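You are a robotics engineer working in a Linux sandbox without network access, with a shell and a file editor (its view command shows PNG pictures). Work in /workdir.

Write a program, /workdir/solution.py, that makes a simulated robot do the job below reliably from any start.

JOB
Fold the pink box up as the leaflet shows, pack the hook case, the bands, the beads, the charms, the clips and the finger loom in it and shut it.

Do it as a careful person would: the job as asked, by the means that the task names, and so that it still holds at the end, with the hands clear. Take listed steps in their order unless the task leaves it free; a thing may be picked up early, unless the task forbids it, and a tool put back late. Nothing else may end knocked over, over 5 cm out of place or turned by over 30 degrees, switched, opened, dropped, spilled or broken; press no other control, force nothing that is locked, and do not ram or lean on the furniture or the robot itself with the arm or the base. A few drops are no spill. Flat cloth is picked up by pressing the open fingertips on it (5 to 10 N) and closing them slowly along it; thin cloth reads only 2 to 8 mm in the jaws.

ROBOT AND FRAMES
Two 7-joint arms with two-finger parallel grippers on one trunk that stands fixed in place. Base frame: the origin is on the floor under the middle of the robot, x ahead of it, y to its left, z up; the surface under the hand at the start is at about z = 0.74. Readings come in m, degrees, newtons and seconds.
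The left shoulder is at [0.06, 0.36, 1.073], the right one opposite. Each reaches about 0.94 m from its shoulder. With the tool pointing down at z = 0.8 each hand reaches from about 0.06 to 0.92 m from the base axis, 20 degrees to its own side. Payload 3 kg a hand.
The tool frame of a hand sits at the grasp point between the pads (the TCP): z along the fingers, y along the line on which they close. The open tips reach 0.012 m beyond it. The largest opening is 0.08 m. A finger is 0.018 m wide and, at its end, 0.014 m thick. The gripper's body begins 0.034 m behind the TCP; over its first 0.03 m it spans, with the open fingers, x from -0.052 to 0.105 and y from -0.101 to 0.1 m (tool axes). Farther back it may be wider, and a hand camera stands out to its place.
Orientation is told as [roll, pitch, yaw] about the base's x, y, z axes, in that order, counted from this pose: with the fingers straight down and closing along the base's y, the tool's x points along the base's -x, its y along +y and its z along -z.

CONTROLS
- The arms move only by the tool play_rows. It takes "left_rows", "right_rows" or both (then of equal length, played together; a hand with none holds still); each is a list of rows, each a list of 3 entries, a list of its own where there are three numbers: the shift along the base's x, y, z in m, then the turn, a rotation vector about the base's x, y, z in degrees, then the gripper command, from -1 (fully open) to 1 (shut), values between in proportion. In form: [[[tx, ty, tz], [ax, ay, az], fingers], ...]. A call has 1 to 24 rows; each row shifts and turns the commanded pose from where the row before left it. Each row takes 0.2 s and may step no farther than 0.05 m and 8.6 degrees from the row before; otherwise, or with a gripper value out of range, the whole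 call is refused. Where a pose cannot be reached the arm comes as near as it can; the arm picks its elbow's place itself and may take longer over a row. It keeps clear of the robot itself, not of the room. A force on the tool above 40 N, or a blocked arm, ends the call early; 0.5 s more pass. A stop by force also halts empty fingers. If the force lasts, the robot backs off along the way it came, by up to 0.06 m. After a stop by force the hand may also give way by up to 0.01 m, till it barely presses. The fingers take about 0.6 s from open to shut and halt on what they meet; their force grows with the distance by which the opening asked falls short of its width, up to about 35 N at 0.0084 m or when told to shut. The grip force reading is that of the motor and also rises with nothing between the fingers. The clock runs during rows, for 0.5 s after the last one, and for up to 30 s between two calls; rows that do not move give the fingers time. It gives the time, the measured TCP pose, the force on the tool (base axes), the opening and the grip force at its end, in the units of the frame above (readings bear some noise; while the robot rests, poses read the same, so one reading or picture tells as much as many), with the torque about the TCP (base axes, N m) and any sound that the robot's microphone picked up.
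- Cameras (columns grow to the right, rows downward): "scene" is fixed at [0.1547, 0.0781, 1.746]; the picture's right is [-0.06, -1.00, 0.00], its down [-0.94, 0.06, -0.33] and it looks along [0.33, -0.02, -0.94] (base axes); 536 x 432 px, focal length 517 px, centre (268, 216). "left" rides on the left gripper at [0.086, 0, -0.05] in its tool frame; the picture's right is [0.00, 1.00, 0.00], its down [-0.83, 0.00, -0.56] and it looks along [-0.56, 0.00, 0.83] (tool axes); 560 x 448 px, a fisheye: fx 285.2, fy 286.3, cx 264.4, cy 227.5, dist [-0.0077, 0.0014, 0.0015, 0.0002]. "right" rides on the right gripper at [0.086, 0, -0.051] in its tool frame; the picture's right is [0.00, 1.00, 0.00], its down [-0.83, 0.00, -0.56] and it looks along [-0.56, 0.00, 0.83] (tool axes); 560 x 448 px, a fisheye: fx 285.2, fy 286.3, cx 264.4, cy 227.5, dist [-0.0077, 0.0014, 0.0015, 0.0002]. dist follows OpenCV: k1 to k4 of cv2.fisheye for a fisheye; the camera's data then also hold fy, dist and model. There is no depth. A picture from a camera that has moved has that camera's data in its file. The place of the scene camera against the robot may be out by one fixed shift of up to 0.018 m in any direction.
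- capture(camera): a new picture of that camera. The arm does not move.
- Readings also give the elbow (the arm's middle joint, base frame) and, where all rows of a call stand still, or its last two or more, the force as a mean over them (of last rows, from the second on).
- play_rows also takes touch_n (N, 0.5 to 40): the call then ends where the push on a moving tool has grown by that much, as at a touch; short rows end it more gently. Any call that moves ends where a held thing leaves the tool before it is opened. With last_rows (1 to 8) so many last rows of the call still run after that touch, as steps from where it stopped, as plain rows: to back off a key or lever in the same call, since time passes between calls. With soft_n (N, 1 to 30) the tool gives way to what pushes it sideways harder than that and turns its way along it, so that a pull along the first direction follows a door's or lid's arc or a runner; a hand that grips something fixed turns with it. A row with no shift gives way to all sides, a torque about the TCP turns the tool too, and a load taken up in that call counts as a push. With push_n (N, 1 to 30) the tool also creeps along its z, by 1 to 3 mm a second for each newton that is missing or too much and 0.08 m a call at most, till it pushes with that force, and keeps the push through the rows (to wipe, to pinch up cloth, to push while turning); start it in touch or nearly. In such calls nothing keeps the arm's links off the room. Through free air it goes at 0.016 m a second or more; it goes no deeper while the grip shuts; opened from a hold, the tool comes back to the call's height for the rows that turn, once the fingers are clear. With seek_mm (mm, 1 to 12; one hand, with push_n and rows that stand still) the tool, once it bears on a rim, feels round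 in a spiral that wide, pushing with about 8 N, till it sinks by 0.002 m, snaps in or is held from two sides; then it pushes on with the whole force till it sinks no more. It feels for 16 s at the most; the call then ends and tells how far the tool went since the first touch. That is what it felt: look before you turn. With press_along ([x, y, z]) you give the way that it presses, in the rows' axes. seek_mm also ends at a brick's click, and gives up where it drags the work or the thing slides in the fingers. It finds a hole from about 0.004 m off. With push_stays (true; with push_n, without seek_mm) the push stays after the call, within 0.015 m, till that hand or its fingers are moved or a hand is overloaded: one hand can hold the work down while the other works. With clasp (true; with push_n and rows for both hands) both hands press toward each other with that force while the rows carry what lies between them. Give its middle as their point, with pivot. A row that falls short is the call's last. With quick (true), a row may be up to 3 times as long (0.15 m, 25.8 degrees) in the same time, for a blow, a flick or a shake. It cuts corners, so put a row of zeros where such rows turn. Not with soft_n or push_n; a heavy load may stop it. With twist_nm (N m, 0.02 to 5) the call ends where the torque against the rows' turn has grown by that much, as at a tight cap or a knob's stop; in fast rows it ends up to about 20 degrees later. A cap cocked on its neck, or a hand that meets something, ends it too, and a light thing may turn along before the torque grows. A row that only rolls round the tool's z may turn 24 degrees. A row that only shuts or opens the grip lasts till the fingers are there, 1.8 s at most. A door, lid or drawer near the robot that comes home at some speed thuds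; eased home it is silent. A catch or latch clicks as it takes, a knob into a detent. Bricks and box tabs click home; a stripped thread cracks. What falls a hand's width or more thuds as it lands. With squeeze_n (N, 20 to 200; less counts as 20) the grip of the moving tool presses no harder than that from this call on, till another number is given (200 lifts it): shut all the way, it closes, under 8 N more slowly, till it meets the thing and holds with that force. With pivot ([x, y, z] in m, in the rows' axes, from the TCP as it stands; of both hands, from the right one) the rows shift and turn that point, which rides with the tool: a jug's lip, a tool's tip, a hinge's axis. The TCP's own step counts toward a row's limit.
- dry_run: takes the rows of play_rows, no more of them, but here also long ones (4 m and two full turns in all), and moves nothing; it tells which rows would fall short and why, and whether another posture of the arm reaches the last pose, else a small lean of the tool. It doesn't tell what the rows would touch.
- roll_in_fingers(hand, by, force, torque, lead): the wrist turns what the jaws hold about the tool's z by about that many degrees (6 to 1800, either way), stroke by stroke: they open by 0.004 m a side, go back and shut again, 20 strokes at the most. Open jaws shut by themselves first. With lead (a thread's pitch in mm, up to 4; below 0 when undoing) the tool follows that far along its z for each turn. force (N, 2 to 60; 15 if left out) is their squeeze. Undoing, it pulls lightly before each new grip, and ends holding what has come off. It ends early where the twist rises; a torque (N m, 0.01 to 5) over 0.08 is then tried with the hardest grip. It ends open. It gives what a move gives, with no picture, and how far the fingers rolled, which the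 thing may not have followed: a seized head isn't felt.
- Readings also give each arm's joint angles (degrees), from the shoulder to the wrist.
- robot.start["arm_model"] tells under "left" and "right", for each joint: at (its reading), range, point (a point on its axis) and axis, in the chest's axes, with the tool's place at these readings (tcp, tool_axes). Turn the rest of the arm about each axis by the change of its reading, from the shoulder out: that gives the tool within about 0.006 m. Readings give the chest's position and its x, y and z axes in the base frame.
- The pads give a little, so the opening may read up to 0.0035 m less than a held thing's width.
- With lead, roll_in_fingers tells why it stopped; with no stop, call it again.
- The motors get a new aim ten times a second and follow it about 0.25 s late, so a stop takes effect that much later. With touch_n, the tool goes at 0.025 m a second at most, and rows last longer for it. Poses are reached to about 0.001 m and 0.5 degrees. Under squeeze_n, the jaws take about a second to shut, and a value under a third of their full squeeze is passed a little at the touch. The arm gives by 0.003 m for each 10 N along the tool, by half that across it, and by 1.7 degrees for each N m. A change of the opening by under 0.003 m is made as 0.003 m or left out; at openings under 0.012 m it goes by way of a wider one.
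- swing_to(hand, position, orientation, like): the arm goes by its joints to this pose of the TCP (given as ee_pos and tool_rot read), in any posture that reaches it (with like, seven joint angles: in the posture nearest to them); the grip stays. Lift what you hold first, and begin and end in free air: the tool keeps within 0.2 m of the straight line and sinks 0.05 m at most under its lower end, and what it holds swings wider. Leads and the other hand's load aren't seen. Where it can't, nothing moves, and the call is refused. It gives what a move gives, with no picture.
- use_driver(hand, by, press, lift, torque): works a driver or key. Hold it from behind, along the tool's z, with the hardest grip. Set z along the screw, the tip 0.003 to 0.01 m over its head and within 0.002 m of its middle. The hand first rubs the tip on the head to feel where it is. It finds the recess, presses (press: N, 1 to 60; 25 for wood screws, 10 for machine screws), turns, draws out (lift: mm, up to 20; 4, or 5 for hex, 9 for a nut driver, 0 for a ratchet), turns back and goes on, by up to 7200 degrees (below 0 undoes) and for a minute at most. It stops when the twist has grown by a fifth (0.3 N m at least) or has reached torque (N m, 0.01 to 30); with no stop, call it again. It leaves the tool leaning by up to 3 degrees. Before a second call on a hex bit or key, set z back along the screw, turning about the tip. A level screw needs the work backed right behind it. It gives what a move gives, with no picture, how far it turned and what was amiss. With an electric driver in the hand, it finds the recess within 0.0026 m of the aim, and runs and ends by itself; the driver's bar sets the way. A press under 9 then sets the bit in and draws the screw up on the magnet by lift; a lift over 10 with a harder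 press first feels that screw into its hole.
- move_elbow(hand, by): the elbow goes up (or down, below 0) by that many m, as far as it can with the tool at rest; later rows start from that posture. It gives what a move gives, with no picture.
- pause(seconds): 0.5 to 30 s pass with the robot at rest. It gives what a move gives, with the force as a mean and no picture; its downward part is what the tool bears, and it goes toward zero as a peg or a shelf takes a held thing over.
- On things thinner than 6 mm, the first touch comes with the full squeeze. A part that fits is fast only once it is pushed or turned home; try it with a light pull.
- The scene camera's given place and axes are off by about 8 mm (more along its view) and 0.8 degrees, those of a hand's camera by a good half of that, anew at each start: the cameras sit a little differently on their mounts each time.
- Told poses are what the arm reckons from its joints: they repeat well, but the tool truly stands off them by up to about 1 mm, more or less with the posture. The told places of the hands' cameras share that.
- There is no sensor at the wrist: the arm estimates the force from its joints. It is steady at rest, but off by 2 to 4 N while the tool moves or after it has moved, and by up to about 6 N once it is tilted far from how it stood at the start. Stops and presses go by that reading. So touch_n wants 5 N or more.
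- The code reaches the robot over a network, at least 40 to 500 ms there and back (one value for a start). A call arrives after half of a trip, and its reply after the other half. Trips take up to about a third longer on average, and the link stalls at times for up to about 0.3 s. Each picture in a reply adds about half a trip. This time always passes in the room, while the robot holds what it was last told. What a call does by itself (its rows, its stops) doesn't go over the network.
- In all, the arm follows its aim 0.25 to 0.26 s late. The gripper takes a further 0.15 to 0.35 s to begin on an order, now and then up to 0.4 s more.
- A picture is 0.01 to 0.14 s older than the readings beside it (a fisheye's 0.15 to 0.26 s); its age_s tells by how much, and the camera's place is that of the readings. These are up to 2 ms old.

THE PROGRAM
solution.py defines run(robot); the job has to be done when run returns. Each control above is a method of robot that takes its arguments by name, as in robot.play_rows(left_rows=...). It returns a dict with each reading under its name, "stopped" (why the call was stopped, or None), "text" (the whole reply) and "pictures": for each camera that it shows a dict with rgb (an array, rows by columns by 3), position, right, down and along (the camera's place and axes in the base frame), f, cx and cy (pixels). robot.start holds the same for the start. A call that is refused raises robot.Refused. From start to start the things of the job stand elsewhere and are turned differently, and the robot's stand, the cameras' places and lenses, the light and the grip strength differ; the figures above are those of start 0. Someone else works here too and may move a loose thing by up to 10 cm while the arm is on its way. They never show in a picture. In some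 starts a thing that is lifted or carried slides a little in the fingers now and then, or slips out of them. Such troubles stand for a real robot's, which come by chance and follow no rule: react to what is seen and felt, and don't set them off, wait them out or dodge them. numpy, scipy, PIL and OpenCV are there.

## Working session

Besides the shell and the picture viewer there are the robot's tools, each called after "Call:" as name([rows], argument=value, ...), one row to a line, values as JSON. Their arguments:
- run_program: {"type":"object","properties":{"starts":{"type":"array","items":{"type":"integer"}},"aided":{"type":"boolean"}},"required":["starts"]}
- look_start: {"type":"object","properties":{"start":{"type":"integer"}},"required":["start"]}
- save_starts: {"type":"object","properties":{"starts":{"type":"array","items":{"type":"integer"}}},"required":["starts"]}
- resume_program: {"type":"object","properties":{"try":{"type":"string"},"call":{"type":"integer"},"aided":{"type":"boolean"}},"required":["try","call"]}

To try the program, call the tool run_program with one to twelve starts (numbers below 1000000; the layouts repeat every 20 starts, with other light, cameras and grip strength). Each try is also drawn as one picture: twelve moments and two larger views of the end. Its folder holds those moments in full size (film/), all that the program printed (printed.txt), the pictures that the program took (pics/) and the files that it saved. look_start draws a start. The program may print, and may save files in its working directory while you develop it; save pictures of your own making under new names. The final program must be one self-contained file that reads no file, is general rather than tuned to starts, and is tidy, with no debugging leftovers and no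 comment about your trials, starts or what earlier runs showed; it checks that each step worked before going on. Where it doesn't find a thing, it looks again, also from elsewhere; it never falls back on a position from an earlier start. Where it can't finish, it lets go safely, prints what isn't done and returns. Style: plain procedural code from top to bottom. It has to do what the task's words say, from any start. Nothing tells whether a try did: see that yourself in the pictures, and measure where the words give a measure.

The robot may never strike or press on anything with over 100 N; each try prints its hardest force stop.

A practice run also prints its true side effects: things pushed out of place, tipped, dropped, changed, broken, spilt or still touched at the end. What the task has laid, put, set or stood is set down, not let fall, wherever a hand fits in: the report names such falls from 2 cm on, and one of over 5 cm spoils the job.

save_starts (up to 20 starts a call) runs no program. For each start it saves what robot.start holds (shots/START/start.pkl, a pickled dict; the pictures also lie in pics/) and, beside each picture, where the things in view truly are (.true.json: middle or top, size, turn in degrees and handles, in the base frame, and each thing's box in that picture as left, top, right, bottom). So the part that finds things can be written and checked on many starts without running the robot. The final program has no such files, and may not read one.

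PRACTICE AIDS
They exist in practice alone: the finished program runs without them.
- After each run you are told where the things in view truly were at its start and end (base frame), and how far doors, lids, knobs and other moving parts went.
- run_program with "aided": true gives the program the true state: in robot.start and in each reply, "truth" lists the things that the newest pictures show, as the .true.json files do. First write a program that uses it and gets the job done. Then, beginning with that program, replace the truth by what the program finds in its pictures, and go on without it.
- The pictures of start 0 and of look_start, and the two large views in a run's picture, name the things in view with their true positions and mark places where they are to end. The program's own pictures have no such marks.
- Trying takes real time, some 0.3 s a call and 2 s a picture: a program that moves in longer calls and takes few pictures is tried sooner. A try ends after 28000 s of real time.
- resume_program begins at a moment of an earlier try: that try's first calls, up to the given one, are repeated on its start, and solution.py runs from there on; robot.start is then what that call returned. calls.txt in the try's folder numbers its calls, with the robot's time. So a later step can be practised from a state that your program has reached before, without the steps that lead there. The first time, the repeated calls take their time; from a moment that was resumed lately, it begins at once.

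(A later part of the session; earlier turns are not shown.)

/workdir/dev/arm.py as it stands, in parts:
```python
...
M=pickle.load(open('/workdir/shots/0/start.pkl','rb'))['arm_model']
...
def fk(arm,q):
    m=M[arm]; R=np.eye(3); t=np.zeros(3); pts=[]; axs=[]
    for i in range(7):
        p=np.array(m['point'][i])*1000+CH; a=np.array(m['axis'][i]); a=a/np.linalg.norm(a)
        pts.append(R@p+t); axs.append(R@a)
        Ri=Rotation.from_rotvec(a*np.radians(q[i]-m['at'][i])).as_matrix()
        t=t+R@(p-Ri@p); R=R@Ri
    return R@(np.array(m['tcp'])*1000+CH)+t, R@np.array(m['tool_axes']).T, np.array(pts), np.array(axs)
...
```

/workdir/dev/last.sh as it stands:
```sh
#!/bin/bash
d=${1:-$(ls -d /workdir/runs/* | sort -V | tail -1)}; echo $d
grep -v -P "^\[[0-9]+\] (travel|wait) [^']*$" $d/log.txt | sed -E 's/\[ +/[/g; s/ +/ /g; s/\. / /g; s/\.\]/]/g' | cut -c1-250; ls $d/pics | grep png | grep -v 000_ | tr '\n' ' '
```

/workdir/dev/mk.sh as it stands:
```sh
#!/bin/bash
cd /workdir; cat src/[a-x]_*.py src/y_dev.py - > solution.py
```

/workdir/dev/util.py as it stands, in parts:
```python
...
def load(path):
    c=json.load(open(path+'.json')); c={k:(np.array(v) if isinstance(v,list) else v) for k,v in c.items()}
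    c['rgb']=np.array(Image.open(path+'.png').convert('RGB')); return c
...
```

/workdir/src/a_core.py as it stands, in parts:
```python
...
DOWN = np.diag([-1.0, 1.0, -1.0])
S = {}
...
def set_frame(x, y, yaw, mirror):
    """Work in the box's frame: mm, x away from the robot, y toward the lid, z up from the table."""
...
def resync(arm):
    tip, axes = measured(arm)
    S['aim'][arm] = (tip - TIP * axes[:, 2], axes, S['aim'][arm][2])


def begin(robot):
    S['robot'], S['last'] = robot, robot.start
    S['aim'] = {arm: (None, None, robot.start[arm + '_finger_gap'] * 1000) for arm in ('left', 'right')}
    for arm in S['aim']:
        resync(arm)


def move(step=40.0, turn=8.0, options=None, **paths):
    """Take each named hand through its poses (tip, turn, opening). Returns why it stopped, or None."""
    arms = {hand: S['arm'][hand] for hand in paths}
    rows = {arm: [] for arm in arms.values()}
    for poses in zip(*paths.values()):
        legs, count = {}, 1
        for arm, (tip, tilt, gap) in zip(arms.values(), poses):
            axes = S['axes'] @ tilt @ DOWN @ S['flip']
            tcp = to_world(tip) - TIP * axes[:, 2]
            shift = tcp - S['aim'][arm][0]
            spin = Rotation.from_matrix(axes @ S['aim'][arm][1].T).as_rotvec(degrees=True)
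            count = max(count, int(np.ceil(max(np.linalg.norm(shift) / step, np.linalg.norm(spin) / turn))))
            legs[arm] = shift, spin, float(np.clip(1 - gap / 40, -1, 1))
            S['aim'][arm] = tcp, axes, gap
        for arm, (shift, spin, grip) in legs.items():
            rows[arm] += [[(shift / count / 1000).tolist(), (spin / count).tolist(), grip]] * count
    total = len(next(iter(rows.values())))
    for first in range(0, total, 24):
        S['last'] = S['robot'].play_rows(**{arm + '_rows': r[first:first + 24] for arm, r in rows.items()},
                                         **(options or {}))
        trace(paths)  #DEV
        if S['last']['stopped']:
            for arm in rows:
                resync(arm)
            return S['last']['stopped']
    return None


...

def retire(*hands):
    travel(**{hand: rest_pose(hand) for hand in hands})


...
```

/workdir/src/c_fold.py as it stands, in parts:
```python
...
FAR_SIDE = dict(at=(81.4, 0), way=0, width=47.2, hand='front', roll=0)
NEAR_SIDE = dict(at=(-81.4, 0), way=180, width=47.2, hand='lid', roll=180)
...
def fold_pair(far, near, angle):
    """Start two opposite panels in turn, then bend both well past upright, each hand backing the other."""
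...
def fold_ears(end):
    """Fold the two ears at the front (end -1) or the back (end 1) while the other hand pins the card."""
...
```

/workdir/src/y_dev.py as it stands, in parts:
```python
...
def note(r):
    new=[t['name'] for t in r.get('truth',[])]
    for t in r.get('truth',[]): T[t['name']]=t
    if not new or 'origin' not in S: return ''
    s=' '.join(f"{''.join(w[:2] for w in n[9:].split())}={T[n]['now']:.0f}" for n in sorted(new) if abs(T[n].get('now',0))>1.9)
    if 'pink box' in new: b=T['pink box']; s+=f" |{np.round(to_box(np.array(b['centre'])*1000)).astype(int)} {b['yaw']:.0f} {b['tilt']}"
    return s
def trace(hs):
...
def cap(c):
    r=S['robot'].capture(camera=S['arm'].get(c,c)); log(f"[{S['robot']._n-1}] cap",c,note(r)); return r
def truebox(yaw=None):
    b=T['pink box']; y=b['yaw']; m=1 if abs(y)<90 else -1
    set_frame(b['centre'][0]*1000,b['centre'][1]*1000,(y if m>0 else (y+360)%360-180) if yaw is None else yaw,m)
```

```bash
cd /workdir; cat src/c_fold.py; cat src/y_dev.py; cat dev/arm.py; cat dev/util.py
```

```text
# ---------------------------------------------------------------- folding

FAR_SIDE = dict(at=(81.4, 0), way=0, width=47.2, hand='front', roll=0)
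NEAR_SIDE = dict(at=(-81.4, 0), way=180, width=47.2, hand='lid', roll=180)
FAR_WING = dict(at=(77.2, 200), way=0, width=35.3, hand='front', roll=0)
NEAR_WING = dict(at=(-77.2, 200), way=180, width=35.3, hand='lid', roll=180)
FRONT = dict(at=(0, -71.6), way=-90, width=98.4, hand='front', roll=180)
FLAP = dict(at=(0, 251.6), way=90, width=38.4, hand='lid', roll=180)
STRIDE = 20.0


def panel_pose(panel, contact, corner, tilt):
    """The pose that brings a point of the fingers to a point given from the panel's crease (x outward)."""
    way = Rz(panel['way'])
    tip = np.array([*panel['at'], 1.5]) + way @ (np.asarray(contact) - tilt @ np.asarray(corner))
    return tip, way @ tilt @ Rz(panel['roll']), STRIDE


def edge_pose(panel, angle, lean, roll, yaw, finger, depth, squeeze):
    """One finger's outer corner on the upper rim of the panel's edge, depth mm above the finger's end."""
    across = finger * (STRIDE / 2 + 14)
    contact = Ry(-angle) @ [panel['width'] - squeeze, across, 1.5]
    return panel_pose(panel, contact, [-9, across, depth], Ry(lean) @ Rx(roll) @ Rz(yaw))


def push_pose(panel, angle, lean, depth=9.0, squeeze=0.0):
    """Both fingers against the outside of the panel when it stands at that angle."""
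    if angle + lean < 90:
        contact, corner = [panel['width'] - squeeze, 0, -1.5], [-9, 0, depth]
    else:
        contact, corner = [panel['width'] - depth, 0, -1.5], [-9, 0, 0]
    return panel_pose(panel, Ry(-angle) @ contact, corner, Ry(lean))


def sweep(first, last, each=8.0):
    return np.linspace(first, last, int(abs(last - first) / each) + 2)


def catch_edge(panel):
    """Get the fingers below a flat panel's edge: one drags the edge up, the other steps down beside it."""
    hand, out = panel['hand'], Rz(panel['way'])[:, 0]
    up = np.degrees(7.0 / panel['width'])
    lean = -max(up, 6)
    start = edge_pose(panel, 0, -5, -1, 6, 1, 4, -5)
    travel(**{hand: shifted(start, [0, 0, 7])})
    move(step=2.5, **{hand: [start]})
    free, squeeze = force(hand) @ out, 7.0
    for _ in range(4):
        move(step=3, **{hand: [edge_pose(panel, 0, -5, -1, 6, 1, 4, squeeze)]})
        push = force(hand) @ out - free
        if push > 10:
            break
        squeeze += (13 - push) / 2
    lift = 0.0
    for _ in range(3):
        move(step=2, turn=3, **{hand: [shifted(edge_pose(panel, up, lean, -1, 6, 1, 4, squeeze), [0, 0, lift])]})
        off = where(hand)[0] - edge_pose(panel, up, lean, -1, 6, 1, 4, 0)[0]
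        push = force(hand) @ out - free
        if push < 2.5:
            return None
        if push > 9 and off[2] > -0.5:
            break
        squeeze += max(12 - push, 0) / 2
        lift += max(0.7 - off[2], 0)
    found = dict(panel, at=tuple(panel['at'] + (off @ out) * out[:2]))
    squeeze += off @ out
    roll = np.degrees((5.3 + off[2]) / (STRIDE + 28))
    steps = [edge_pose(found, up, lean, roll, 6, 1, 4, squeeze), edge_pose(found, up, lean, roll, 0, 1, 4, squeeze),
             edge_pose(found, up, lean, roll, -6, -1, 10.1 + off[2], squeeze),
             edge_pose(found, up * 1.6, 0, 0, -6, -1, 10.1 + off[2], squeeze), push_pose(found, up * 2.4, 5, 7, squeeze)]
    move(step=2.5, turn=4, **{hand: [shifted(pose, [0, 0, lift]) for pose in steps]})
    return found if force(hand) @ out - free > 4 else None


def raise_edge(panel, angle, lean):
    """Bring a flat panel up to that angle, the hand leaning out more as it goes. Notes where the card has slid."""
    hand = panel['hand']
    for _ in range(4):
        found = catch_edge(panel)
        if found:
            first = np.degrees(21 / panel['width'])
            move(step=7, **{hand: [push_pose(found, a, np.interp(a, [30, 100], [5, lean]), 7, 3)
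                                   for a in sweep(first, angle)]})
            S['origin'] = to_world([*(np.subtract(found['at'], panel['at'])), 0])
            return
        move(step=6, **{hand: [shifted(aimed(hand), Rz(panel['way']) @ [20, 0, 0])]})
    raise Trouble('a panel would not come up from the table')


def ease_off(panels, angle, leans):
    """Let the panels spring back under the fingers."""
    back = sweep(angle, 0.45 * angle, 14)
    move(step=14, **{p['hand']: [push_pose(p, a, lean, 9, -3) for a in back] + [push_pose(p, back[-1], lean, 9, -14)]
                     for p, lean in zip(panels, leans)})


def fold_pair(far, near, angle):
    """Start two opposite panels in turn, then bend both well past upright, each hand backing the other."""
    y = far['at'][1]
    hold_down('lid', -55, y, Ry(-25))
    raise_edge(far, 105, 24)
    ease_off([far], 105, [24])
    travel(front=(np.array([90.0, y, 85]), Ry(24), 70), lid=(np.array([-150.0, y, 85]), Ry(-5), STRIDE))
    hold_down('front', 35, y, Ry(22))
    raise_edge(near, 105, 15)
    ease_off([near], 105, [15])
    travel(**{p['hand']: push_pose(p, 45, 0, 9, -10) for p in (far, near)})
    move(step=7, **{p['hand']: [push_pose(p, a, np.interp(a, [75, 120], [0, lean])) for a in sweep(45, angle)]
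                    for p, lean in ((far, 30), (near, 16))})
    wait(8)
    ease_off([far, near], angle, [30, 16])


def ear_pose(side, end, angle, reach=40.0):
    """The shut fingers against the outside of an ear that is folded in by that angle."""
    along = np.array([-side * sin(angle), end * cos(angle), 0])
    outward = np.array([side * cos(angle), end * sin(angle), 0])
    clear = 1.5 + 9 * abs(outward[0]) + 14 * abs(outward[1])
    return np.array([side * 87.0, end * 68.4, 19.0]) + reach * along + clear * outward, np.eye(3), 0


def fold_ears(end):
    """Fold the two ears at the front (end -1) or the back (end 1) while the other hand pins the card."""
    hand, other = ('front', 'lid') if end < 0 else ('lid', 'front')
    retire('front', 'lid')
    hold_down(other, 0, -end * 150, Rx(end * 10) @ Rz(end * 90), 22)
    for side in (1, -1):
        travel(**{hand: ear_pose(side, end, -30)})
        move(step=8, **{hand: [ear_pose(side, end, a) for a in sweep(-30, 165, 12)]})
        wait(8)
        move(step=12, **{hand: [ear_pose(side, end, a) for a in sweep(165, 60, 15)]})


np.set_printoptions(precision=1,suppress=True,linewidth=200)
_f=open('log.txt','w'); T={}; _g=open('joints.txt','w')
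def log(*a): print(*a,file=_f,flush=True)
def note(r):
    new=[t['name'] for t in r.get('truth',[])]
    for t in r.get('truth',[]): T[t['name']]=t
    if not new or 'origin' not in S: return ''
    s=' '.join(f"{''.join(w[:2] for w in n[9:].split())}={T[n]['now']:.0f}" for n in sorted(new) if abs(T[n].get('now',0))>1.9)
    if 'pink box' in new: b=T['pink box']; s+=f" |{np.round(to_box(np.array(b['centre'])*1000)).astype(int)} {b['yaw']:.0f} {b['tilt']}"
    return s
def trace(hs):
    r=S['last']; s=''
    import json; print(json.dumps({k:v for k,v in r.items() if k.startswith(('left','right','time'))}|{'n':S['robot']._n-1},default=lambda a:a.tolist()),file=_g,flush=True)
    for h in hs: s+=f" {h[0]}{where(h)[0]} F{np.round(force(h)).astype(int)} g{opening(h):.0f}"
    extra=[l[:160] for l in r['text'].split('\n') if not l.startswith(('left_','right_','chest','time','left joints','right joints','stops so far'))]
    import sys
    fr=sys._getframe(1); names=[]
    while fr and fr.f_code.co_name!='run': 
        if fr.f_code.co_name not in ('move','<dictcomp>','<listcomp>'): names.append(fr.f_code.co_name)
        fr=fr.f_back
    log(f"[{S['robot']._n-1}] {names[0] if names else ''}{s}",extra or '',note(r))
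def cap(c):
    r=S['robot'].capture(camera=S['arm'].get(c,c)); log(f"[{S['robot']._n-1}] cap",c,note(r)); return r
def truebox(yaw=None):
    b=T['pink box']; y=b['yaw']; m=1 if abs(y)<90 else -1
    set_frame(b['centre'][0]*1000,b['centre'][1]*1000,(y if m>0 else (y+360)%360-180) if yaw is None else yaw,m)
import numpy as np, pickle, sys
sys.path.insert(0,'/workdir/src')
exec(open('/workdir/src/a_core.py').read()); exec(open('/workdir/src/c_fold.py').read())
M=pickle.load(open('/workdir/shots/0/start.pkl','rb'))['arm_model']
CH=np.array([0,0,1073.])
def fk(arm,q):
    m=M[arm]; R=np.eye(3); t=np.zeros(3); pts=[]; axs=[]
    for i in range(7):
        p=np.array(m['point'][i])*1000+CH; a=np.array(m['axis'][i]); a=a/np.linalg.norm(a)
        pts.append(R@p+t); axs.append(R@a)
        Ri=Rotation.from_rotvec(a*np.radians(q[i]-m['at'][i])).as_matrix()
        t=t+R@(p-Ri@p); R=R@Ri
    return R@(np.array(m['tcp'])*1000+CH)+t, R@np.array(m['tool_axes']).T, np.array(pts), np.array(axs)
def ik(arm,tcp,A,q0=None):
    q=np.array(M[arm]['at'],float) if q0 is None else q0.copy(); rest=np.array([0,-5,0,135,0,50,0.])
    for it in range(60):
        p,R,pts,axs=fk(arm,q)
        e=np.r_[(tcp-p)/1000,Rotation.from_matrix(A@R.T).as_rotvec()*0.3]
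        J=np.vstack([np.cross(axs,p-pts).T/1000,axs.T*0.3])
        Jp=J.T@np.linalg.inv(J@J.T+1e-5*np.eye(6))
        d=Jp@e; d*=min(1,0.15/(np.abs(d).max()+1e-9))
        q+=np.degrees(d)
        if np.linalg.norm(e)<1e-4: break
    return q
def caps(arm,q):
    p,R,P,A=fk(arm,q); x,y,z=R.T; tip=p+12*z; w=P[4]; f=A[4]; s=A[5]
    C={'fore':(w-310*f,w-210*f,60),'strip':(w-200*f+80*s,w-60*f+80*s,28),'wrist':(w-20*s,w+65*s,52),
       'l7':(p-230*z,p-130*z,50),'l6':(w,p-207*z,50),
       'body':(p-66*z-70*y,p-66*z+70*y,33),'back':(p-60*z-32*x,p-100*z-32*x,22),'cam':(p-58*z+30*x,p-58*z+82*x,24),
       'f1':(tip-9*z,p-34*z,14),'elbow':(P[3]-50*A[3],P[3]+50*A[3],65)}
    return C
def segd(a,b,c,d):
    t=np.linspace(0,1,12)[:,None]; X=a+t*(b-a); Y=c+t*(d-c)
    return np.linalg.norm(X[:,None]-Y[None],axis=2).min()
def config(**poses):
    C={};Q={}
    for h,(tip,tilt,gap) in poses.items():
        A=S['axes']@tilt@DOWN@S['flip']; arm=S['arm'][h]
        Q[h]=ik(arm,to_world(tip)-12*A[:,2],A); C[h]=caps(arm,Q[h])
    best=min((segd(a[0],a[1],b[0],b[1])-a[2]-b[2],n,k) for n,a in C['front'].items() for k,b in C['lid'].items())
    return best,Q
def clear(name,**poses):
    out=[]
    for x,y,m in ((547,-35,1),(350,0,1),(580,0,1),(450,50,1),(450,0,-1),(560,50,-1)):
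        set_frame(x,y,0,m); b,Q=config(**poses); out.append(f"{b[0]:.0f}{b[1][:2]}/{b[2][:2]}")
    print(name,' '.join(out))
import numpy as np, json, cv2
from PIL import Image
def load(path):
    c=json.load(open(path+'.json')); c={k:(np.array(v) if isinstance(v,list) else v) for k,v in c.items()}
    c['rgb']=np.array(Image.open(path+'.png').convert('RGB')); return c
def project(c,P):
    d=np.asarray(P,float)-c['position']
    x,y,z=d@c['right'],d@c['down'],d@c['along']
    if c.get('model')=='fisheye':
        r=np.hypot(x,y)+1e-12; th=np.arctan2(r,z); k=c['dist']
        td=th*(1+k[0]*th**2+k[1]*th**4+k[2]*th**6+k[3]*th**8)
        return np.stack([c['f']*td*x/r+c['cx'],c['fy']*td*y/r+c['cy']],-1)
    return np.stack([c['f']*x/z+c['cx'],c['f']*y/z+c['cy']],-1)
def rectify(c,o,yaw,xr,yr,res,z):
    a=np.radians(yaw); ex=np.array([np.cos(a),np.sin(a),0]); ey=np.array([-np.sin(a),np.cos(a),0])
    X,Y=np.meshgrid(np.arange(xr[1],xr[0],-res),np.arange(yr[1],yr[0],-res),indexing='ij')
    P=np.array([o[0],o[1],z])+X[...,None]*ex+Y[...,None]*ey
    uv=project(c,P).astype(np.float32)
    return cv2.remap(c['rgb'],uv[...,0],uv[...,1],cv2.INTER_CUBIC)
```

View /workdir/start0/pics/000_scene.png

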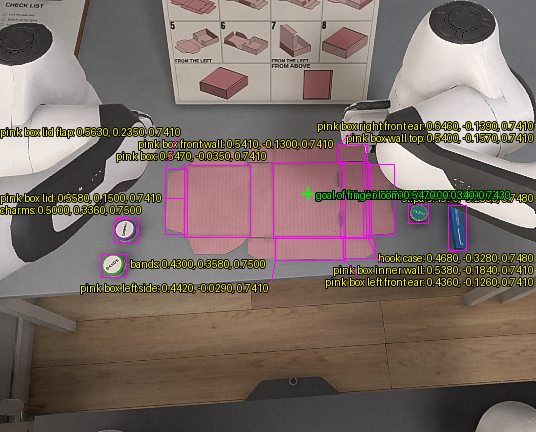

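```bash
cd /workdir; cat runs/02[2-6]*/log.txt | grep -o "\['.*'\]" | sed -E 's/[0-9.]+/N/g' | sort | uniq -c | sort -rn | head -12 | cut -c1-400; ls runs; python -c "
import pickle; s=pickle.load(open('shots/0/start.pkl','rb')); print(s.keys()); m=s['arm_model']['right']; print({k:v for k,v in m.items()})"
```

```text
      5 ['left hand out of reach, approached as far as the arm can: row N (row N: the arm would meet the other arm; short by N m and N degrees)']
      3 ['stopped in row N (right hand): the force on the tool passed its limit at N N (the readings are from after the stop); the commanded pose is now the measured one']
      3 ['stopped in row N (left hand): the force on the tool passed its limit at N N (the readings are from after the stop); the commanded pose is now the measured one']
      1 ['stopped in row N (right hand): the force on the tool passed its limit at N N (the readings are from after the stop); the commanded pose is now the measured on']
002_start1
003_start2
004_start0
005_start0
006_start0
007_start0
008_start0
009_start0
010_start0
011_start0
012_start0
013_start0
014_start0
015_start0
016_start0
017_start0
018_start0
019_start0
020_start0
021_start0
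022_start0
023_start0
023_start16
023_start9
024_start0
025_start0
026_start0
026_start9
dict_keys(['stopped', 'text', 'time', 'left_ee_pos', 'left_tool_rot', 'left_wrist_force', 'left_wrist_torque', 'left_finger_gap', 'left_gripper_force', 'left_joint angles', 'left_elbow', 'right_ee_pos', 'right_tool_rot', 'right_wrist_force', 'right_wrist_torque', 'right_finger_gap', 'right_gripper_force', 'right_joint angles', 'right_elbow', 'chest position', 'chest axes', 'pictures', 'arm_model'])
{'at': [18.57, -1.72, 4.02, 131.56, 0.08, 50.31, 22.64], 'range': [[-164.0, 164.0], [-99.0, 99.0], [-164.0, 164.0], [6.0, 174.0], [-164.0, 164.0], [-33.0, 179.0], [-209.0, 119.0]], 'point': [[0.06, -0.36, 0.0], [0.06, -0.36, 0.0], [0.051, -0.363, 0.3159], [0.1271, -0.3313, 0.3183], [0.4483, -0.1981, 0.1357], [0.4483, -0.1981, 0.1357], [0.5294, -0.1646, 0.0284]], 'axis': [[0.0, 0.0, 1.0], [-0.3185, 0.9479, 0.0], [-0.0285, -0.0096, 0.9995], [-0.3842, 0.9233, -0.0021], [0.7094, 0.2937, -0.6407], [-0.3834, 0.9236, -0.001], [-0.002, -0.002, -1.0]], 'slides': [False, False, False, False, False, False, False], 'tcp': [0.5292, -0.1648, -0.0716], 'tool_axes': [[-1.0, 0.0017, 0.002], [0.0017, 1.0, -0.002], [-0.002, -0.002, -1.0]]}
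```

```bash
cd /workdir; python - <<'E'
import json,numpy as np
np.set_printoptions(suppress=True,linewidth=200)
for r in ('025_start0','023_start9'):
    print(r)
    L=[json.loads(l) for l in open(f'runs/{r}/joints.txt')]
    for d in L[::2][:16]:
        print(d['n'],'R',np.round(np.array(d['right_ee_pos'])*1000).astype(int),np.round(d['right_tool_rot']).astype(int),np.round(d['right_joint angles']).astype(int),np.round(np.array(d['right_elbow'])*1000).astype(int),'L',np.round(np.array(d['left_ee_pos'])*1000).astype(int),np.round(d['left_tool_rot']).astype(int),np.round(d['left_joint angles']).astype(int),np.round(np.array(d['left_elbow'])*1000).astype(int))
E
```

```text
025_start0
1 R [ 529 -165 1001] [0 0 0] [ 19  -2   4 132   0  50  23] [ 127 -331 1391] L [487 -32 765] [  0 -25  -3] [ 44  36  -5 121 -73  13 108] [ 244  190 1283]
3 R [ 529 -164 1002] [0 0 0] [ 19  -2   4 132   0  50  23] [ 127 -331 1391] L [487 -32 757] [  0 -25  -3] [ 45  37  -6 120 -74  12 110] [ 246  185 1277]
5 R [690 -41 753] [-2 -5  3] [25 52  2 89 -9 35 31] [ 331 -229 1201] L [487 -32 757] [  0 -25  -3] [ 45  37  -6 120 -74  12 110] [ 246  185 1277]
7 R [682 -41 760] [-2 -9  3] [ 28  49   0  95 -11  29  34] [ 320 -224 1217] L [486 -33 757] [  0 -25  -3] [ 46  37  -6 120 -75  12 111] [ 245  185 1277]
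9 R [630 -39 789] [ 0 24 -3] [18 53 11 79  3 69 28] [ 340 -251 1200] L [485 -34 757] [  0 -25  -3] [ 46  37  -6 120 -75  12 110] [ 245  185 1277]
11 R [638 -40 836] [ 0 24 -3] [18 50 10 77  4 75 28] [ 334 -254 1216] L [393 -27 837] [ 0 -5 -3] [ 26  19  22 136 -25  24  66] [ 205  257 1347]
13 R [584 -36 756] [ 0 22 -3] [20 49 10 92  4 58 29] [ 329 -247 1220] L [393 -27 837] [ 0 -5 -3] [ 26  19  22 136 -25  24  66] [ 205  257 1347]
15 R [584 -36 756] [ 0 22 -3] [20 49 10 92  4 58 29] [ 329 -247 1219] L [398 -28 760] [1 4 2] [ 26  33  20 129 -20  25  64] [ 261  233 1297]
17 R [585 -36 756] [ 0 22 -3] [20 49 10 92  4 58 29] [ 329 -246 1219] L [408 -29 753] [1 4 2] [ 25  34  20 127 -21  25  63] [ 268  231 1290]
19 R [587 -36 756] [ 0 22 -3] [20 49 10 92  4 58 29] [ 329 -246 1218] L [411 -29 756] [2 7 2] [ 23  35  22 125 -18  29  60] [ 273  236 1288]
21 R [587 -36 756] [ 0 22 -3] [20 49 10 92  4 58 29] [ 329 -246 1218] L [411 -29 756] [2 7 2] [ 23  35  22 125 -18  29  60] [ 273  236 1288]
23 R [587 -36 756] [ 0 22 -3] [20 49 10 92  4 58 29] [ 329 -246 1218] L [432 -30 773] [1 0 2] [ 27  32  17 126 -23  25  65] [ 258  231 1299]
25 R [680 -42 784] [ 0  0 -3] [23 48  5 90 -5 42 33] [ 325 -240 1221] L [384 -27 767] [ 2 13  2] [ 20  33  26 127 -11  33  55] [ 268  244 1297]
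27 R [677 -42 781] [ 0  0 -3] [ 55  56 -34  88  38  48  10] [ 269 -141 1195] L [385 -27 766] [ 2 13  2] [ 20  33  26 127 -11  33  55] [ 269  244 1296]
29 R [ 580 -238  891] [  0 -30  -3] [ 57  18 -33 144  42  -7 -12] [ 187 -249 1353] L [441 249 873] [ 4 29  3] [ -8  11  22 136   1  62  16] [ 198  348 1369]
31 R [ 580 -238  891] [  0 -30  -3] [ 57  18 -33 144  42  -7 -12] [ 187 -249 1353] L [456 120 756] [  2  19 -88] [  6  31  26 132 -50  40 -14] [ 282  299 1304]
023_start9
1 R [ 582  -30 1038] [0 0 0] [ 27  14   5 106  -2  61  33] [ 193 -283 1361] L [411  49 764] [  0 -30   2] [-81 -43 132 149 -14 -15  79] [  82   98 1267]
3 R [ 582  -30 1039] [0 0 0] [ 27  14   5 106  -2  61  33] [ 193 -283 1361] L [411  49 758] [  0 -30   2] [-82 -44 133 148 -14 -16  80] [  84   93 1260]
5 R [613  58 753] [-1 -5  8] [ 34  50   3  92 -11  34  38] [ 302 -189 1211] L [411  49 758] [  0 -30   2] [-82 -44 133 148 -14 -16  80] [  84   93 1260]
7 R [604  57 760] [-2 -9  8] [ 37  48   0  98 -13  29  42] [ 289 -184 1225] L [410  48 757] [  0 -30   2] [-82 -44 133 148 -14 -16  80] [  84   94 1261]
9 R [584  55 785] [0 9 2] [29 48 10 90 -2 50 36] [ 305 -208 1226] L [409  48 757] [  0 -30   2] [-82 -44 133 148 -14 -16  80] [  83   94 1261]
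11 R [614  57 764] [ 0 10  2] [29 54  9 81 -2 53 34] [ 321 -202 1190] L [409  48 757] [  0 -30   2] [-82 -44 133 148 -14 -16  80] [  83   94 1261]
13 R [522  54 765] [ 0 24  2] [27 49 13 91  4 60 33] [ 311 -210 1218] L [317  47 836] [  0 -10   2] [-82  -8 134 158 -13  11  67] [ 104  252 1378]
15 R [523  55 757] [ 0 24  2] [27 50 13 90  4 60 33] [ 313 -208 1213] L [317  46 836] [  0 -10   2] [-82  -8 134 158 -13  11  67] [ 104  252 1378]
17 R [523  55 757] [ 0 24  2] [27 50 13 90  4 60 33] [ 313 -208 1213] L [324  46 753] [1 5 8] [-86 -30 144 144  58  25  14] [  91  140 1313]
19 R [526  56 757] [ 0 23  2] [28 50 13 90  4 60 33] [ 313 -207 1212] L [334  45 757] [2 9 8] [-87 -30 142 142  55  31  14] [ 100  142 1313]
21 R [527  56 757] [ 0 23  2] [28 50 13 90  4 60 33] [ 313 -207 1212] L [336  45 761] [2 9 7] [-87 -30 142 142  54  32  14] [  99  144 1315]
23 R [530  56 758] [ 0 23  2] [28 51 13 90  4 59 33] [ 313 -207 1211] L [358  47 782] [  0 -10   2] [-73 -32 135 146  65  14   6] [  52  133 1308]
25 R [528  55 757] [ 0 23  2] [28 50 13 90  4 59 33] [ 313 -207 1212] L [324  46 762] [  0 -10   2] [-73 -33 142 147  72  11   4] [  44  127 1301]
27 R [567  50 792] [ 0 20  1] [27 50 12 85  3 63 33] [ 314 -214 1217] L [376  47 780] [  0 -21   1] [-84 -32 148 147  56  -4  14] [  82  130 1304]
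29 R [568  49 792] [ 1 19  1] [27 49 12 87  3 61 33] [ 313 -215 1220] L [378  46 774] [  1 -20   0] [-87 -32 150 146  55  -4  13] [  89  128 1301]
31 R [ 455 -148  882] [0 0 2] [ 20   3   8 147  -1  30  27] [ 150 -315 1384] L [438 331 882] [0 0 2] [-59 -15  69 159  30  29 -14] [  98  274 1386]
```

```bash
cd /workdir; cat > dev/post.py <<'E'
exec(open('/workdir/dev/arm.py').read())
np.set_printoptions(precision=0,suppress=True,linewidth=200)
def ike(arm,tcp,A,sw,q0=None):
    s=-1 if arm=='right' else 1
    def res(q):
        p,R,P,_=fk(arm,q); d=P[4]-P[0]; d/=np.linalg.norm(d); up=np.array([0,0,1.])-d*d[2]; up/=np.linalg.norm(up); out=np.cross(up,d)*s
        e=P[3]-P[0]
        return np.r_[p-tcp,Rotation.from_matrix(A@R.T).as_rotvec()*300,(np.degrees(np.arctan2(e@out,e@up))-sw)]
    q=np.array(M[arm]['at'],float) if q0 is None else q0
    r=np.array(M[arm]['range']); o=least_squares(res,q,bounds=(r[:,0],r[:,1])); return o.x,o.cost
if __name__=='__main__':
  for arm,s in (('right',-1),('left',1)):
    for tcp in ([480,230,900],[480,0,760],[350,0,760],[620,0,760],[480,-200,760]):
      for sw in (45,65):
        q,c=ike(arm,np.array([tcp[0],s*tcp[1],tcp[2]]),DOWN,sw,np.array([s*20,50,-s*70,120,s*50,70,-s*45.])); print(arm,tcp,sw,q,round(c),fk(arm,q)[2][3])
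E
python dev/post.py
```

```text
right [480, 230, 900] 45 [-75.  45.  89. 144. -60.  55.  59.] 0 [ 197. -555. 1296.]
right [480, 230, 900] 65 [-75.  65.  91. 142. -73.  71.  65.] 0 [ 215. -613. 1210.]
right [480, 0, 760] 45 [-17.  57.  56. 118. -70.  47.  83.] 0 [ 358. -378. 1206.]
right [480, 0, 760] 65 [-26.  73.  68. 118. -84.  63.  87.] 0 [ 373. -428. 1134.]
right [350, 0, 760] 45 [-18.  53.  59. 135. -78.  44. 102.] 0 [ 346. -377. 1230.]
right [350, 0, 760] 65 [-27.  70.  69. 134. -90.  61. 103.] 0 [ 369. -433. 1151.]
right [620, 0, 760] 45 [-10.  64.  51.  93. -60.  53.  64.] 0 [ 374. -348. 1163.]
right [620, 0, 760] 65 [-18.  78.  66.  92. -78.  66.  69.] 0 [ 384. -387. 1107.]
right [480, -200, 760] 45 [ 16.  67.  49.  84. -57.  56.  81.] 0 [ 343. -215. 1145.]
right [480, -200, 760] 65 [  8.  80.  65.  83. -76.  67.  85.] 0 [ 364. -242. 1096.]
left [480, 230, 900] 45 [105. -45. -91. 144. -60.  54.  59.] 0 [ 197.  555. 1296.]
left [480, 230, 900] 65 [105. -65. -89. 142. -73.  71.  65.] 0 [ 215.  613. 1210.]
left [480, 0, 760] 45 [-17.  57.  56. 118. -70.  47.  83.] 0 [ 358.  378. 1206.]
left [480, 0, 760] 65 [-26.  73.  68. 118. -84.  63.  87.] 0 [ 373.  428. 1134.]
left [350, 0, 760] 45 [-18.  53.  59. 135. -78.  44. 102.] 0 [ 346.  377. 1230.]
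left [350, 0, 760] 65 [-27.  70.  69. 134. -90.  61. 103.] 0 [ 369.  433. 1151.]
left [620, 0, 760] 45 [-10.  64.  51.  93. -60.  53.  64.] 0 [ 374.  348. 1163.]
left [620, 0, 760] 65 [-18.  78.  66.  92. -78.  66.  69.] 0 [ 384.  387. 1107.]
left [480, -200, 760] 45 [ 16.  67.  49.  84. -57.  56.  81.] 0 [ 343.  215. 1145.]
left [480, -200, 760] 65 [  8.  80.  65.  83. -76.  67.  85.] 0 [ 364.  242. 1096.]
```

```bash
cd /workdir; python - <<'E'
import re
s=open('src/a_core.py').read()
s=s.replace("""        if S['last']['stopped']:
            for arm in rows:
                resync(arm)
            return S['last']['stopped']
    return None
""","""        if S['last']['stopped'] or 'out of reach' in S['last']['text']:
            for arm in rows:
                resync(arm)
            return S['last']['stopped'] or 'out of reach'
    return None
""")
s=s.replace("""def retire(*hands):""","""def elbows_out():
    \"\"\"Take a posture in which the forearms come in from the sides and so never cross.\"\"\"
    for arm, side in (('left', 1), ('right', -1)):
        S['last'] = S['robot'].swing_to(hand=arm, position=[0.5, side * 0.2, 0.98], orientation=[0, 0, 0], like=ELBOW_OUT)
        trace([])  #DEV
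        resync(arm)


def retire(*hands):""")
s=s.replace("S = {}\n","ELBOW_OUT = [-65, 55, 88, 140, -65, 70, 60]\nS = {}\n")
open('src/a_core.py','w').write(s)
E
cat > dev/jo.py <<'E'
import json,numpy as np,sys
np.set_printoptions(suppress=True,linewidth=200)
L=[json.loads(l) for l in open(f'{sys.argv[1]}/joints.txt')]
k=int(sys.argv[2]) if len(sys.argv)>2 else 3
for d in L[::k]:
    print(d['n'],*[f"{a[0]} {np.round(np.array(d[a+'_ee_pos'])*1000).astype(int)} {np.round(d[a+'_joint angles']).astype(int)} e{np.round(np.array(d[a+'_elbow'])*1000).astype(int)}".replace('  ',' ').replace('  ',' ') for a in ('right','left')])
E
dev/mk.sh <<'E'
def run(robot):
    begin(robot); note(robot.start); truebox()
    elbows_out()
    fold_pair(FAR_SIDE, NEAR_SIDE, 140)
    retire('front','lid')
    cap('scene')
E
```

```text
(no output)
```

Call:
run_program(starts=[0,9], aided=true)

```text
start 0: the program ran to its end; ended at 78 s after 31 calls; force stops 0; side effects: none; picture: runs/027_start0/film.png
truly, at the start (base frame, m): pink box middle [0.547, -0.035, 0.741], turned -3.0 degrees; hook case middle [0.468, -0.328, 0.748], turned 177.0 degrees; pink box inside top [0.547, -0.034, 0.743], turned -3.0 degrees; bands middle [0.43, 0.358, 0.75], turned -51.0 degrees; beads middle [0.73, 0.337, 0.75], turned 147.0 degrees; charms middle [0.5, 0.336, 0.75], turned 171.0 degrees; clips middle [0.497, -0.255, 0.748], turned -115.0 degrees; finger loom middle [0.58, -0.271, 0.751], turned -18.0 degrees; pink box wall top middle [0.54, -0.157, 0.741], turned to -0.0 degrees (shut 90.0, open 0.0); pink box inner wall middle [0.538, -0.184, 0.741], turned to 0.0 degrees (shut 90.0, open 0.0); pink box front wall middle [0.541, -0.13, 0.741], turned to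 -0.0 degrees (shut 90.0, open 0.0); pink box lid flap middle [0.563, 0.235, 0.741], turned to 0.0 degrees (shut 90.0, open 0.0); pink box left front ear middle [0.436, -0.126, 0.741], turned to -0.0 degrees (shut 90.0, open 0.0); pink box right front ear middle [0.646, -0.139, 0.741], turned to -0.0 degrees (shut 90.0, open 0.0); pink box lid middle [0.558, 0.15, 0.741], turned to 0.0 degrees (shut 90.0, open 0.0); pink box left side middle [0.442, -0.029, 0.741], turned to -0.0 degrees (shut 90.0, open 0.0)
truly, at the end (base frame, m): pink box middle [0.551, -0.035, 0.741], turned -3.0 degrees; hook case middle [0.468, -0.328, 0.748], turned 177.0 degrees; pink box inside top [0.551, -0.034, 0.743], turned -3.0 degrees; bands middle [0.43, 0.358, 0.75], turned -51.0 degrees; beads middle [0.73, 0.337, 0.75], turned 147.0 degrees; charms middle [0.5, 0.336, 0.75], turned 171.0 degrees; clips middle [0.497, -0.255, 0.748], turned -115.0 degrees; finger loom middle [0.58, -0.271, 0.751], turned -18.0 degrees; pink box lid flap middle [0.565, 0.235, 0.741], turned to -0.0 degrees (shut 90.0, open 0.0); pink box inner wall middle [0.544, -0.184, 0.742], turned to -0.0 degrees (shut 90.0, open 0.0); pink box wall top middle [0.545, -0.157, 0.742], turned to -0.0 degrees (shut 90.0, open 0.0); pink box left front ear middle [0.461, -0.128, 0.765], turned to -1.0 degrees (shut 90.0, open 0.0); pink box lid middle [0.561, 0.15, 0.741], turned to -0.0 degrees (shut 90.0, open 0.0); pink box front wall middle [0.547, -0.131, 0.742], turned to 0.0 degrees (shut 90.0, open 0.0); pink box left lid wing middle [0.466, 0.157, 0.742], turned to 0.0 degrees (shut 90.0, open 0.0); pink box right front ear middle [0.632, -0.137, 0.765], turned to -1.1 degrees (shut 90.0, open 0.0)
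truly, parts that move: pink box wall top turns from 90 (shut) to 0 (open) degrees: -0 at the start, -0 to -0 on the way, -0 at the end; pink box inner wall turns from 90 (shut) to 0 (open) degrees: 0 at the start, 0 to 0 on the way, -0 at the end; pink box front wall turns from 90 (shut) to 0 (open) degrees: -0 at the start, -0 to -0 on the way, 0 at the end; pink box lid flap turns from 90 (shut) to 0 (open) degrees: 0 at the start, 0 to 0 on the way, -0 at the end; pink box left front ear turns from 90 (shut) to 0 (open) degrees: -0 at the start, -4.7 to -0 on the way, -1 at the end; pink box right front ear turns from 90 (shut) to 0 (open) degrees: -0 at the start, -3 to -0 on the way, -1.1 at the end; pink box lid turns from 90 (shut) to 0 (open) degrees: 0 at the start, 0 to 0 on the way, -0 at the end; pink box left side turns from 90 (shut) to 0 (open) degrees: -0 at the start, -0 to 137.9 on the way, 81.6 at the end

start 9: the program ran to its end; ended at 72 s after 32 calls; force stops 0; side effects: none; picture: runs/027_start9/film.png
truly, at the start (base frame, m): pink box middle [0.469, 0.052, 0.741], turned 2.0 degrees; hook case middle [0.499, -0.255, 0.748], turned -94.0 degrees; pink box inside top [0.469, 0.053, 0.743], turned 2.0 degrees; bands middle [0.357, 0.463, 0.75], turned 56.0 degrees; beads middle [0.456, 0.556, 0.75], turned 76.0 degrees; charms middle [0.464, 0.417, 0.75], turned -15.0 degrees; clips middle [0.311, -0.136, 0.748], turned -26.0 degrees; finger loom middle [0.425, -0.198, 0.751], turned -59.0 degrees; pink box lid flap middle [0.459, 0.322, 0.741], turned to 0.0 degrees (shut 90.0, open 0.0); pink box right front ear middle [0.577, -0.042, 0.741], turned to -0.0 degrees (shut 90.0, open 0.0); pink box left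 lid wing middle [0.367, 0.236, 0.741], turned to 0.0 degrees (shut 90.0, open 0.0); pink box lid middle [0.462, 0.237, 0.741], turned to -0.0 degrees (shut 90.0, open 0.0); pink box right side middle [0.574, 0.055, 0.741], turned to -0.0 degrees (shut 90.0, open 0.0); pink box front wall middle [0.472, -0.044, 0.741], turned to -0.0 degrees (shut 90.0, open 0.0); pink box wall top middle [0.473, -0.07, 0.741], turned to -0.0 degrees (shut 90.0, open 0.0); pink box inner wall middle [0.474, -0.097, 0.741], turned to 0.0 degrees (shut 90.0, open 0.0)
truly, at the end (base frame, m): pink box middle [0.473, 0.052, 0.741], turned 2.0 degrees; hook case middle [0.499, -0.255, 0.748], turned -94.0 degrees; pink box inside top [0.473, 0.054, 0.743], turned 2.0 degrees; bands middle [0.357, 0.463, 0.75], turned 56.0 degrees; beads middle [0.456, 0.556, 0.75], turned 76.0 degrees; charms middle [0.464, 0.417, 0.75], turned -15.0 degrees; clips middle [0.311, -0.136, 0.748], turned -26.0 degrees; finger loom middle [0.425, -0.198, 0.751], turned -59.0 degrees; pink box lid flap middle [0.463, 0.322, 0.742], turned to -0.0 degrees (shut 90.0, open 0.0); pink box inner wall middle [0.478, -0.097, 0.742], turned to -0.0 degrees (shut 90.0, open 0.0); pink box wall top middle [0.477, -0.07, 0.742], turned to -0.0 degrees (shut 90.0, open 0.0); pink box left front ear middle [0.391, -0.049, 0.765], turned to -1.0 degrees (shut 90.0, open 0.0); pink box lid middle [0.466, 0.237, 0.742], turned to 0.0 degrees (shut 90.0, open 0.0); pink box front wall middle [0.476, -0.043, 0.742], turned to 0.0 degrees (shut 90.0, open 0.0); pink box left lid wing middle [0.371, 0.237, 0.742], turned to 0.0 degrees (shut 90.0, open 0.0); pink box right front ear middle [0.562, -0.042, 0.765], turned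 to -1.1 degrees (shut 90.0, open 0.0)
truly, parts that move: pink box lid flap turns from 90 (shut) to 0 (open) degrees: 0 at the start, 0 to 0 on the way, -0 at the end; pink box right front ear turns from 90 (shut) to 0 (open) degrees: -0 at the start, -3.1 to -0 on the way, -1.1 at the end; pink box left lid wing turns from 90 (shut) to 0 (open) degrees: 0 at the start, 0 to 0 on the way, 0 at the end; pink box lid turns from 90 (shut) to 0 (open) degrees: -0 at the start, -0 to -0 on the way, 0 at the end; pink box right side turns from 90 (shut) to 0 (open) degrees: -0 at the start, -0 to 136.8 on the way, 80.8 at the end; pink box front wall turns from 90 (shut) to 0 (open) degrees: -0 at the start, -0 to -0 on the way, 0 at the end; pink box wall top turns from 90 (shut) to 0 (open) degrees: -0 at the start, -0 to -0 on the way, -0 at the end; pink box inner wall turns from 90 (shut) to 0 (open) degrees: 0 at the start, 0 to 0 on the way, -0 at the end
```

```bash
cd /workdir; dev/last.sh runs/027_start9; python dev/jo.py runs/027_start9 4
```

```text
runs/027_start9
[1] elbows_out |[0 0 1] 2 0
[2] elbows_out |[0 0 1] 2 0
[4] hold_down l[-55.2 -0.2 7 ] F[0 5 19] g70 |[0 0 1] 2 0
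[5] hold_down l[-55.2 -0.2 7 ] F[1 7 28] g70 |[0 0 1] 2 0
[7] catch_edge f[145.2 1.5 1.7] F[0 1 1] g20 |[0 0 1] 2 0
[8] catch_edge f[137.3 0.6 1.7] F[11 1 1] g20 |[-1 -1 1] 2 0
[9] catch_edge f[136.6 -0.2 7.8] F[9 1 -1] g20 risi=6 |[-1 -1 1] 2 0
[10] catch_edge f[133 -2.6 8.4] F[13 0 -2] g20 risi=14 |[-2 -2 1] 2 0
[11] raise_edge f[78.2 -0.7 38.8] F[4 2 0] g20 risi=104 |[-3 -2 1] 2 0
[12] ease_off f[128.5 0.4 34.8] F[1 1 -1] g20 risi=52 |[0 -2 1] 2 0
[15] hold_down f[35.7 0.6 6.4] F[-3 -3 12] g70 risi=52 |[1 -1 1] 2 0
[16] hold_down f[35.7 0.7 6.2] F[-4 -5 24] g70 risi=52 |[1 -1 1] 2 0
[18] catch_edge l[-145.8 -0.6 1.6] F[1 1 5] g20 risi=52 |[1 0 1] 2 0
[19] catch_edge l[-136.8 -1 1.9] F[-7 1 4] g20 risi=52 |[2 0 1] 2 0
[20] catch_edge l[-135.8 -1.2 1.9] F[-11 3 6] g19 risi=52 |[2 0 1] 2 0
[21] catch_edge l[-133.7 -1 5.8] F[-10 0 -1] g20 lesi=4 risi=52 |[4 0 1] 2 0
[22] catch_edge l[-133.4 -1.3 8.2] F[-7 1 -1] g20 lesi=7 risi=52 |[4 0 1] 2 0
[23] catch_edge l[-132.8 -1.4 8.6] F[-11 1 0] g20 lesi=8 risi=52 |[5 0 1] 2 0
[24] catch_edge l[-128.5 -0.2 9.9] F[-14 3 -1] g20 lesi=16 risi=52 |[6 1 1] 2 0
[25] raise_edge l[-75.5 -0.2 38.8] F[-4 1 1] g20 lesi=104 risi=52 |[6 1 1] 2 0
[26] ease_off l[-130.6 0.6 34.5] F[3 0 1] g20 lesi=51 risi=52 |[-1 1 1] 2 0
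[28] fold_pair f[62.6 0.4 25.5] F[5 3 5] g20 l[-63.4 0.5 26.4] F[-5 0 8] g20 lesi=136 risi=136 |[0 0 1] 2 0
[30] ease_off f[107.8 0.2 30.8] F[1 2 1] g20 l[-117 0.3 44.3] F[-1 1 1] g20 lesi=81 risi=81 |[0 0 1] 2 0
[32] cap scene |[0 0 1] 2 0
043_scene.png 1 r [ 582 -30 1038] [ 27 14 5 106 -1 61 33] e[ 193 -282 1361] l [500 200 980] [-73 52 100 136 -56 69 60] e[ 208 566 1279]
5 r [ 500 -200 980] [-73 52 100 136 -56 69 60] e[ 207 -566 1279] l [409 50 758] [ -32 66 67 141 -118 67 119] e[ 356 458 1171]
9 r [604 57 760] [ -7 70 56 92 -77 56 71] e[ 378 -329 1140] l [407 49 758] [ -32 66 67 141 -118 67 119] e[ 356 457 1171]
13 r [561 56 837] [ -8 74 68 79 -47 84 59] e[ 379 -327 1132] l [315 47 837] [-42 68 83 150 -89 69 109] e[ 334 497 1185]
17 r [506 54 757] [-11 77 64 92 -54 72 65] e[ 384 -347 1111] l [321 46 759] [-37 74 70 142 -90 65 109] e[ 356 484 1132]
21 r [509 55 757] [-11 77 64 92 -54 72 65] e[ 384 -345 1111] l [334 46 758] [-37 75 70 139 -86 65 104] e[ 356 486 1128]
25 r [511 55 757] [-10 77 64 92 -54 72 65] e[ 384 -344 1111] l [387 49 790] [ -38 66 74 143 -104 66 110] e[ 345 480 1178]
29 r [541 55 775] [ -6 80 66 77 -47 84 57] e[ 383 -319 1094] l [406 50 777] [ -36 67 71 140 -106 65 110] e[ 349 476 1172]
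```

View /workdir/runs/027_start9/film.png

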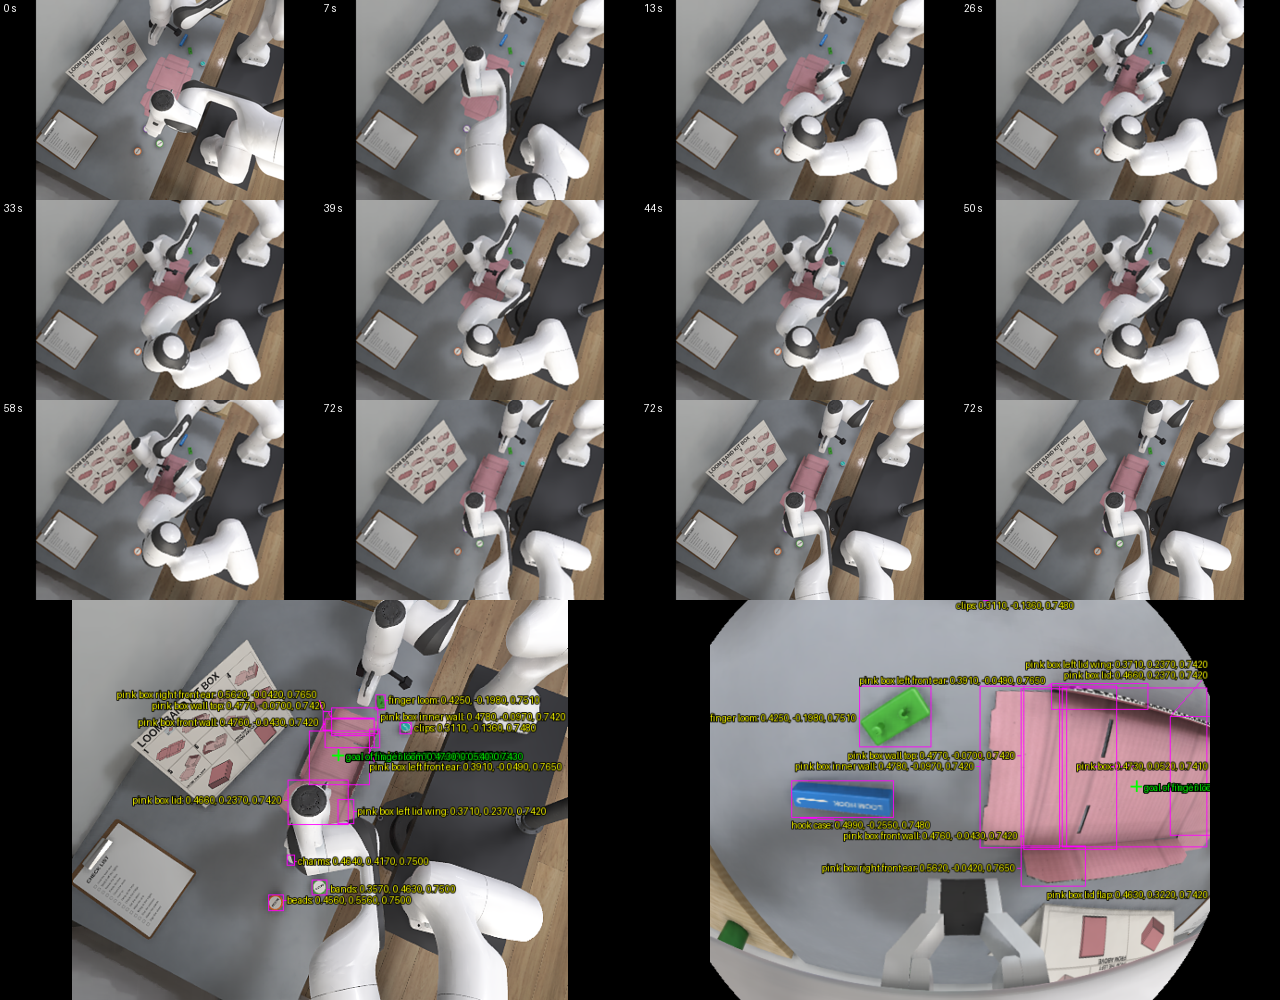

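```bash
cd /workdir; cat runs/027_start0/calls.txt | tail -3 | cut -c1-100; dev/mk.sh <<'E'
def run(robot):
    begin(robot); note(robot.start); set_frame(551,-35,-3.2,1)
    fold_ears(-1)
    cap('scene')
    fold_ears(1)
    retire('front','lid')
    cap('scene')
E
```

```text
29 74.4 s play_rows
30 77.8 s play_rows
31 78.1 s capture
```

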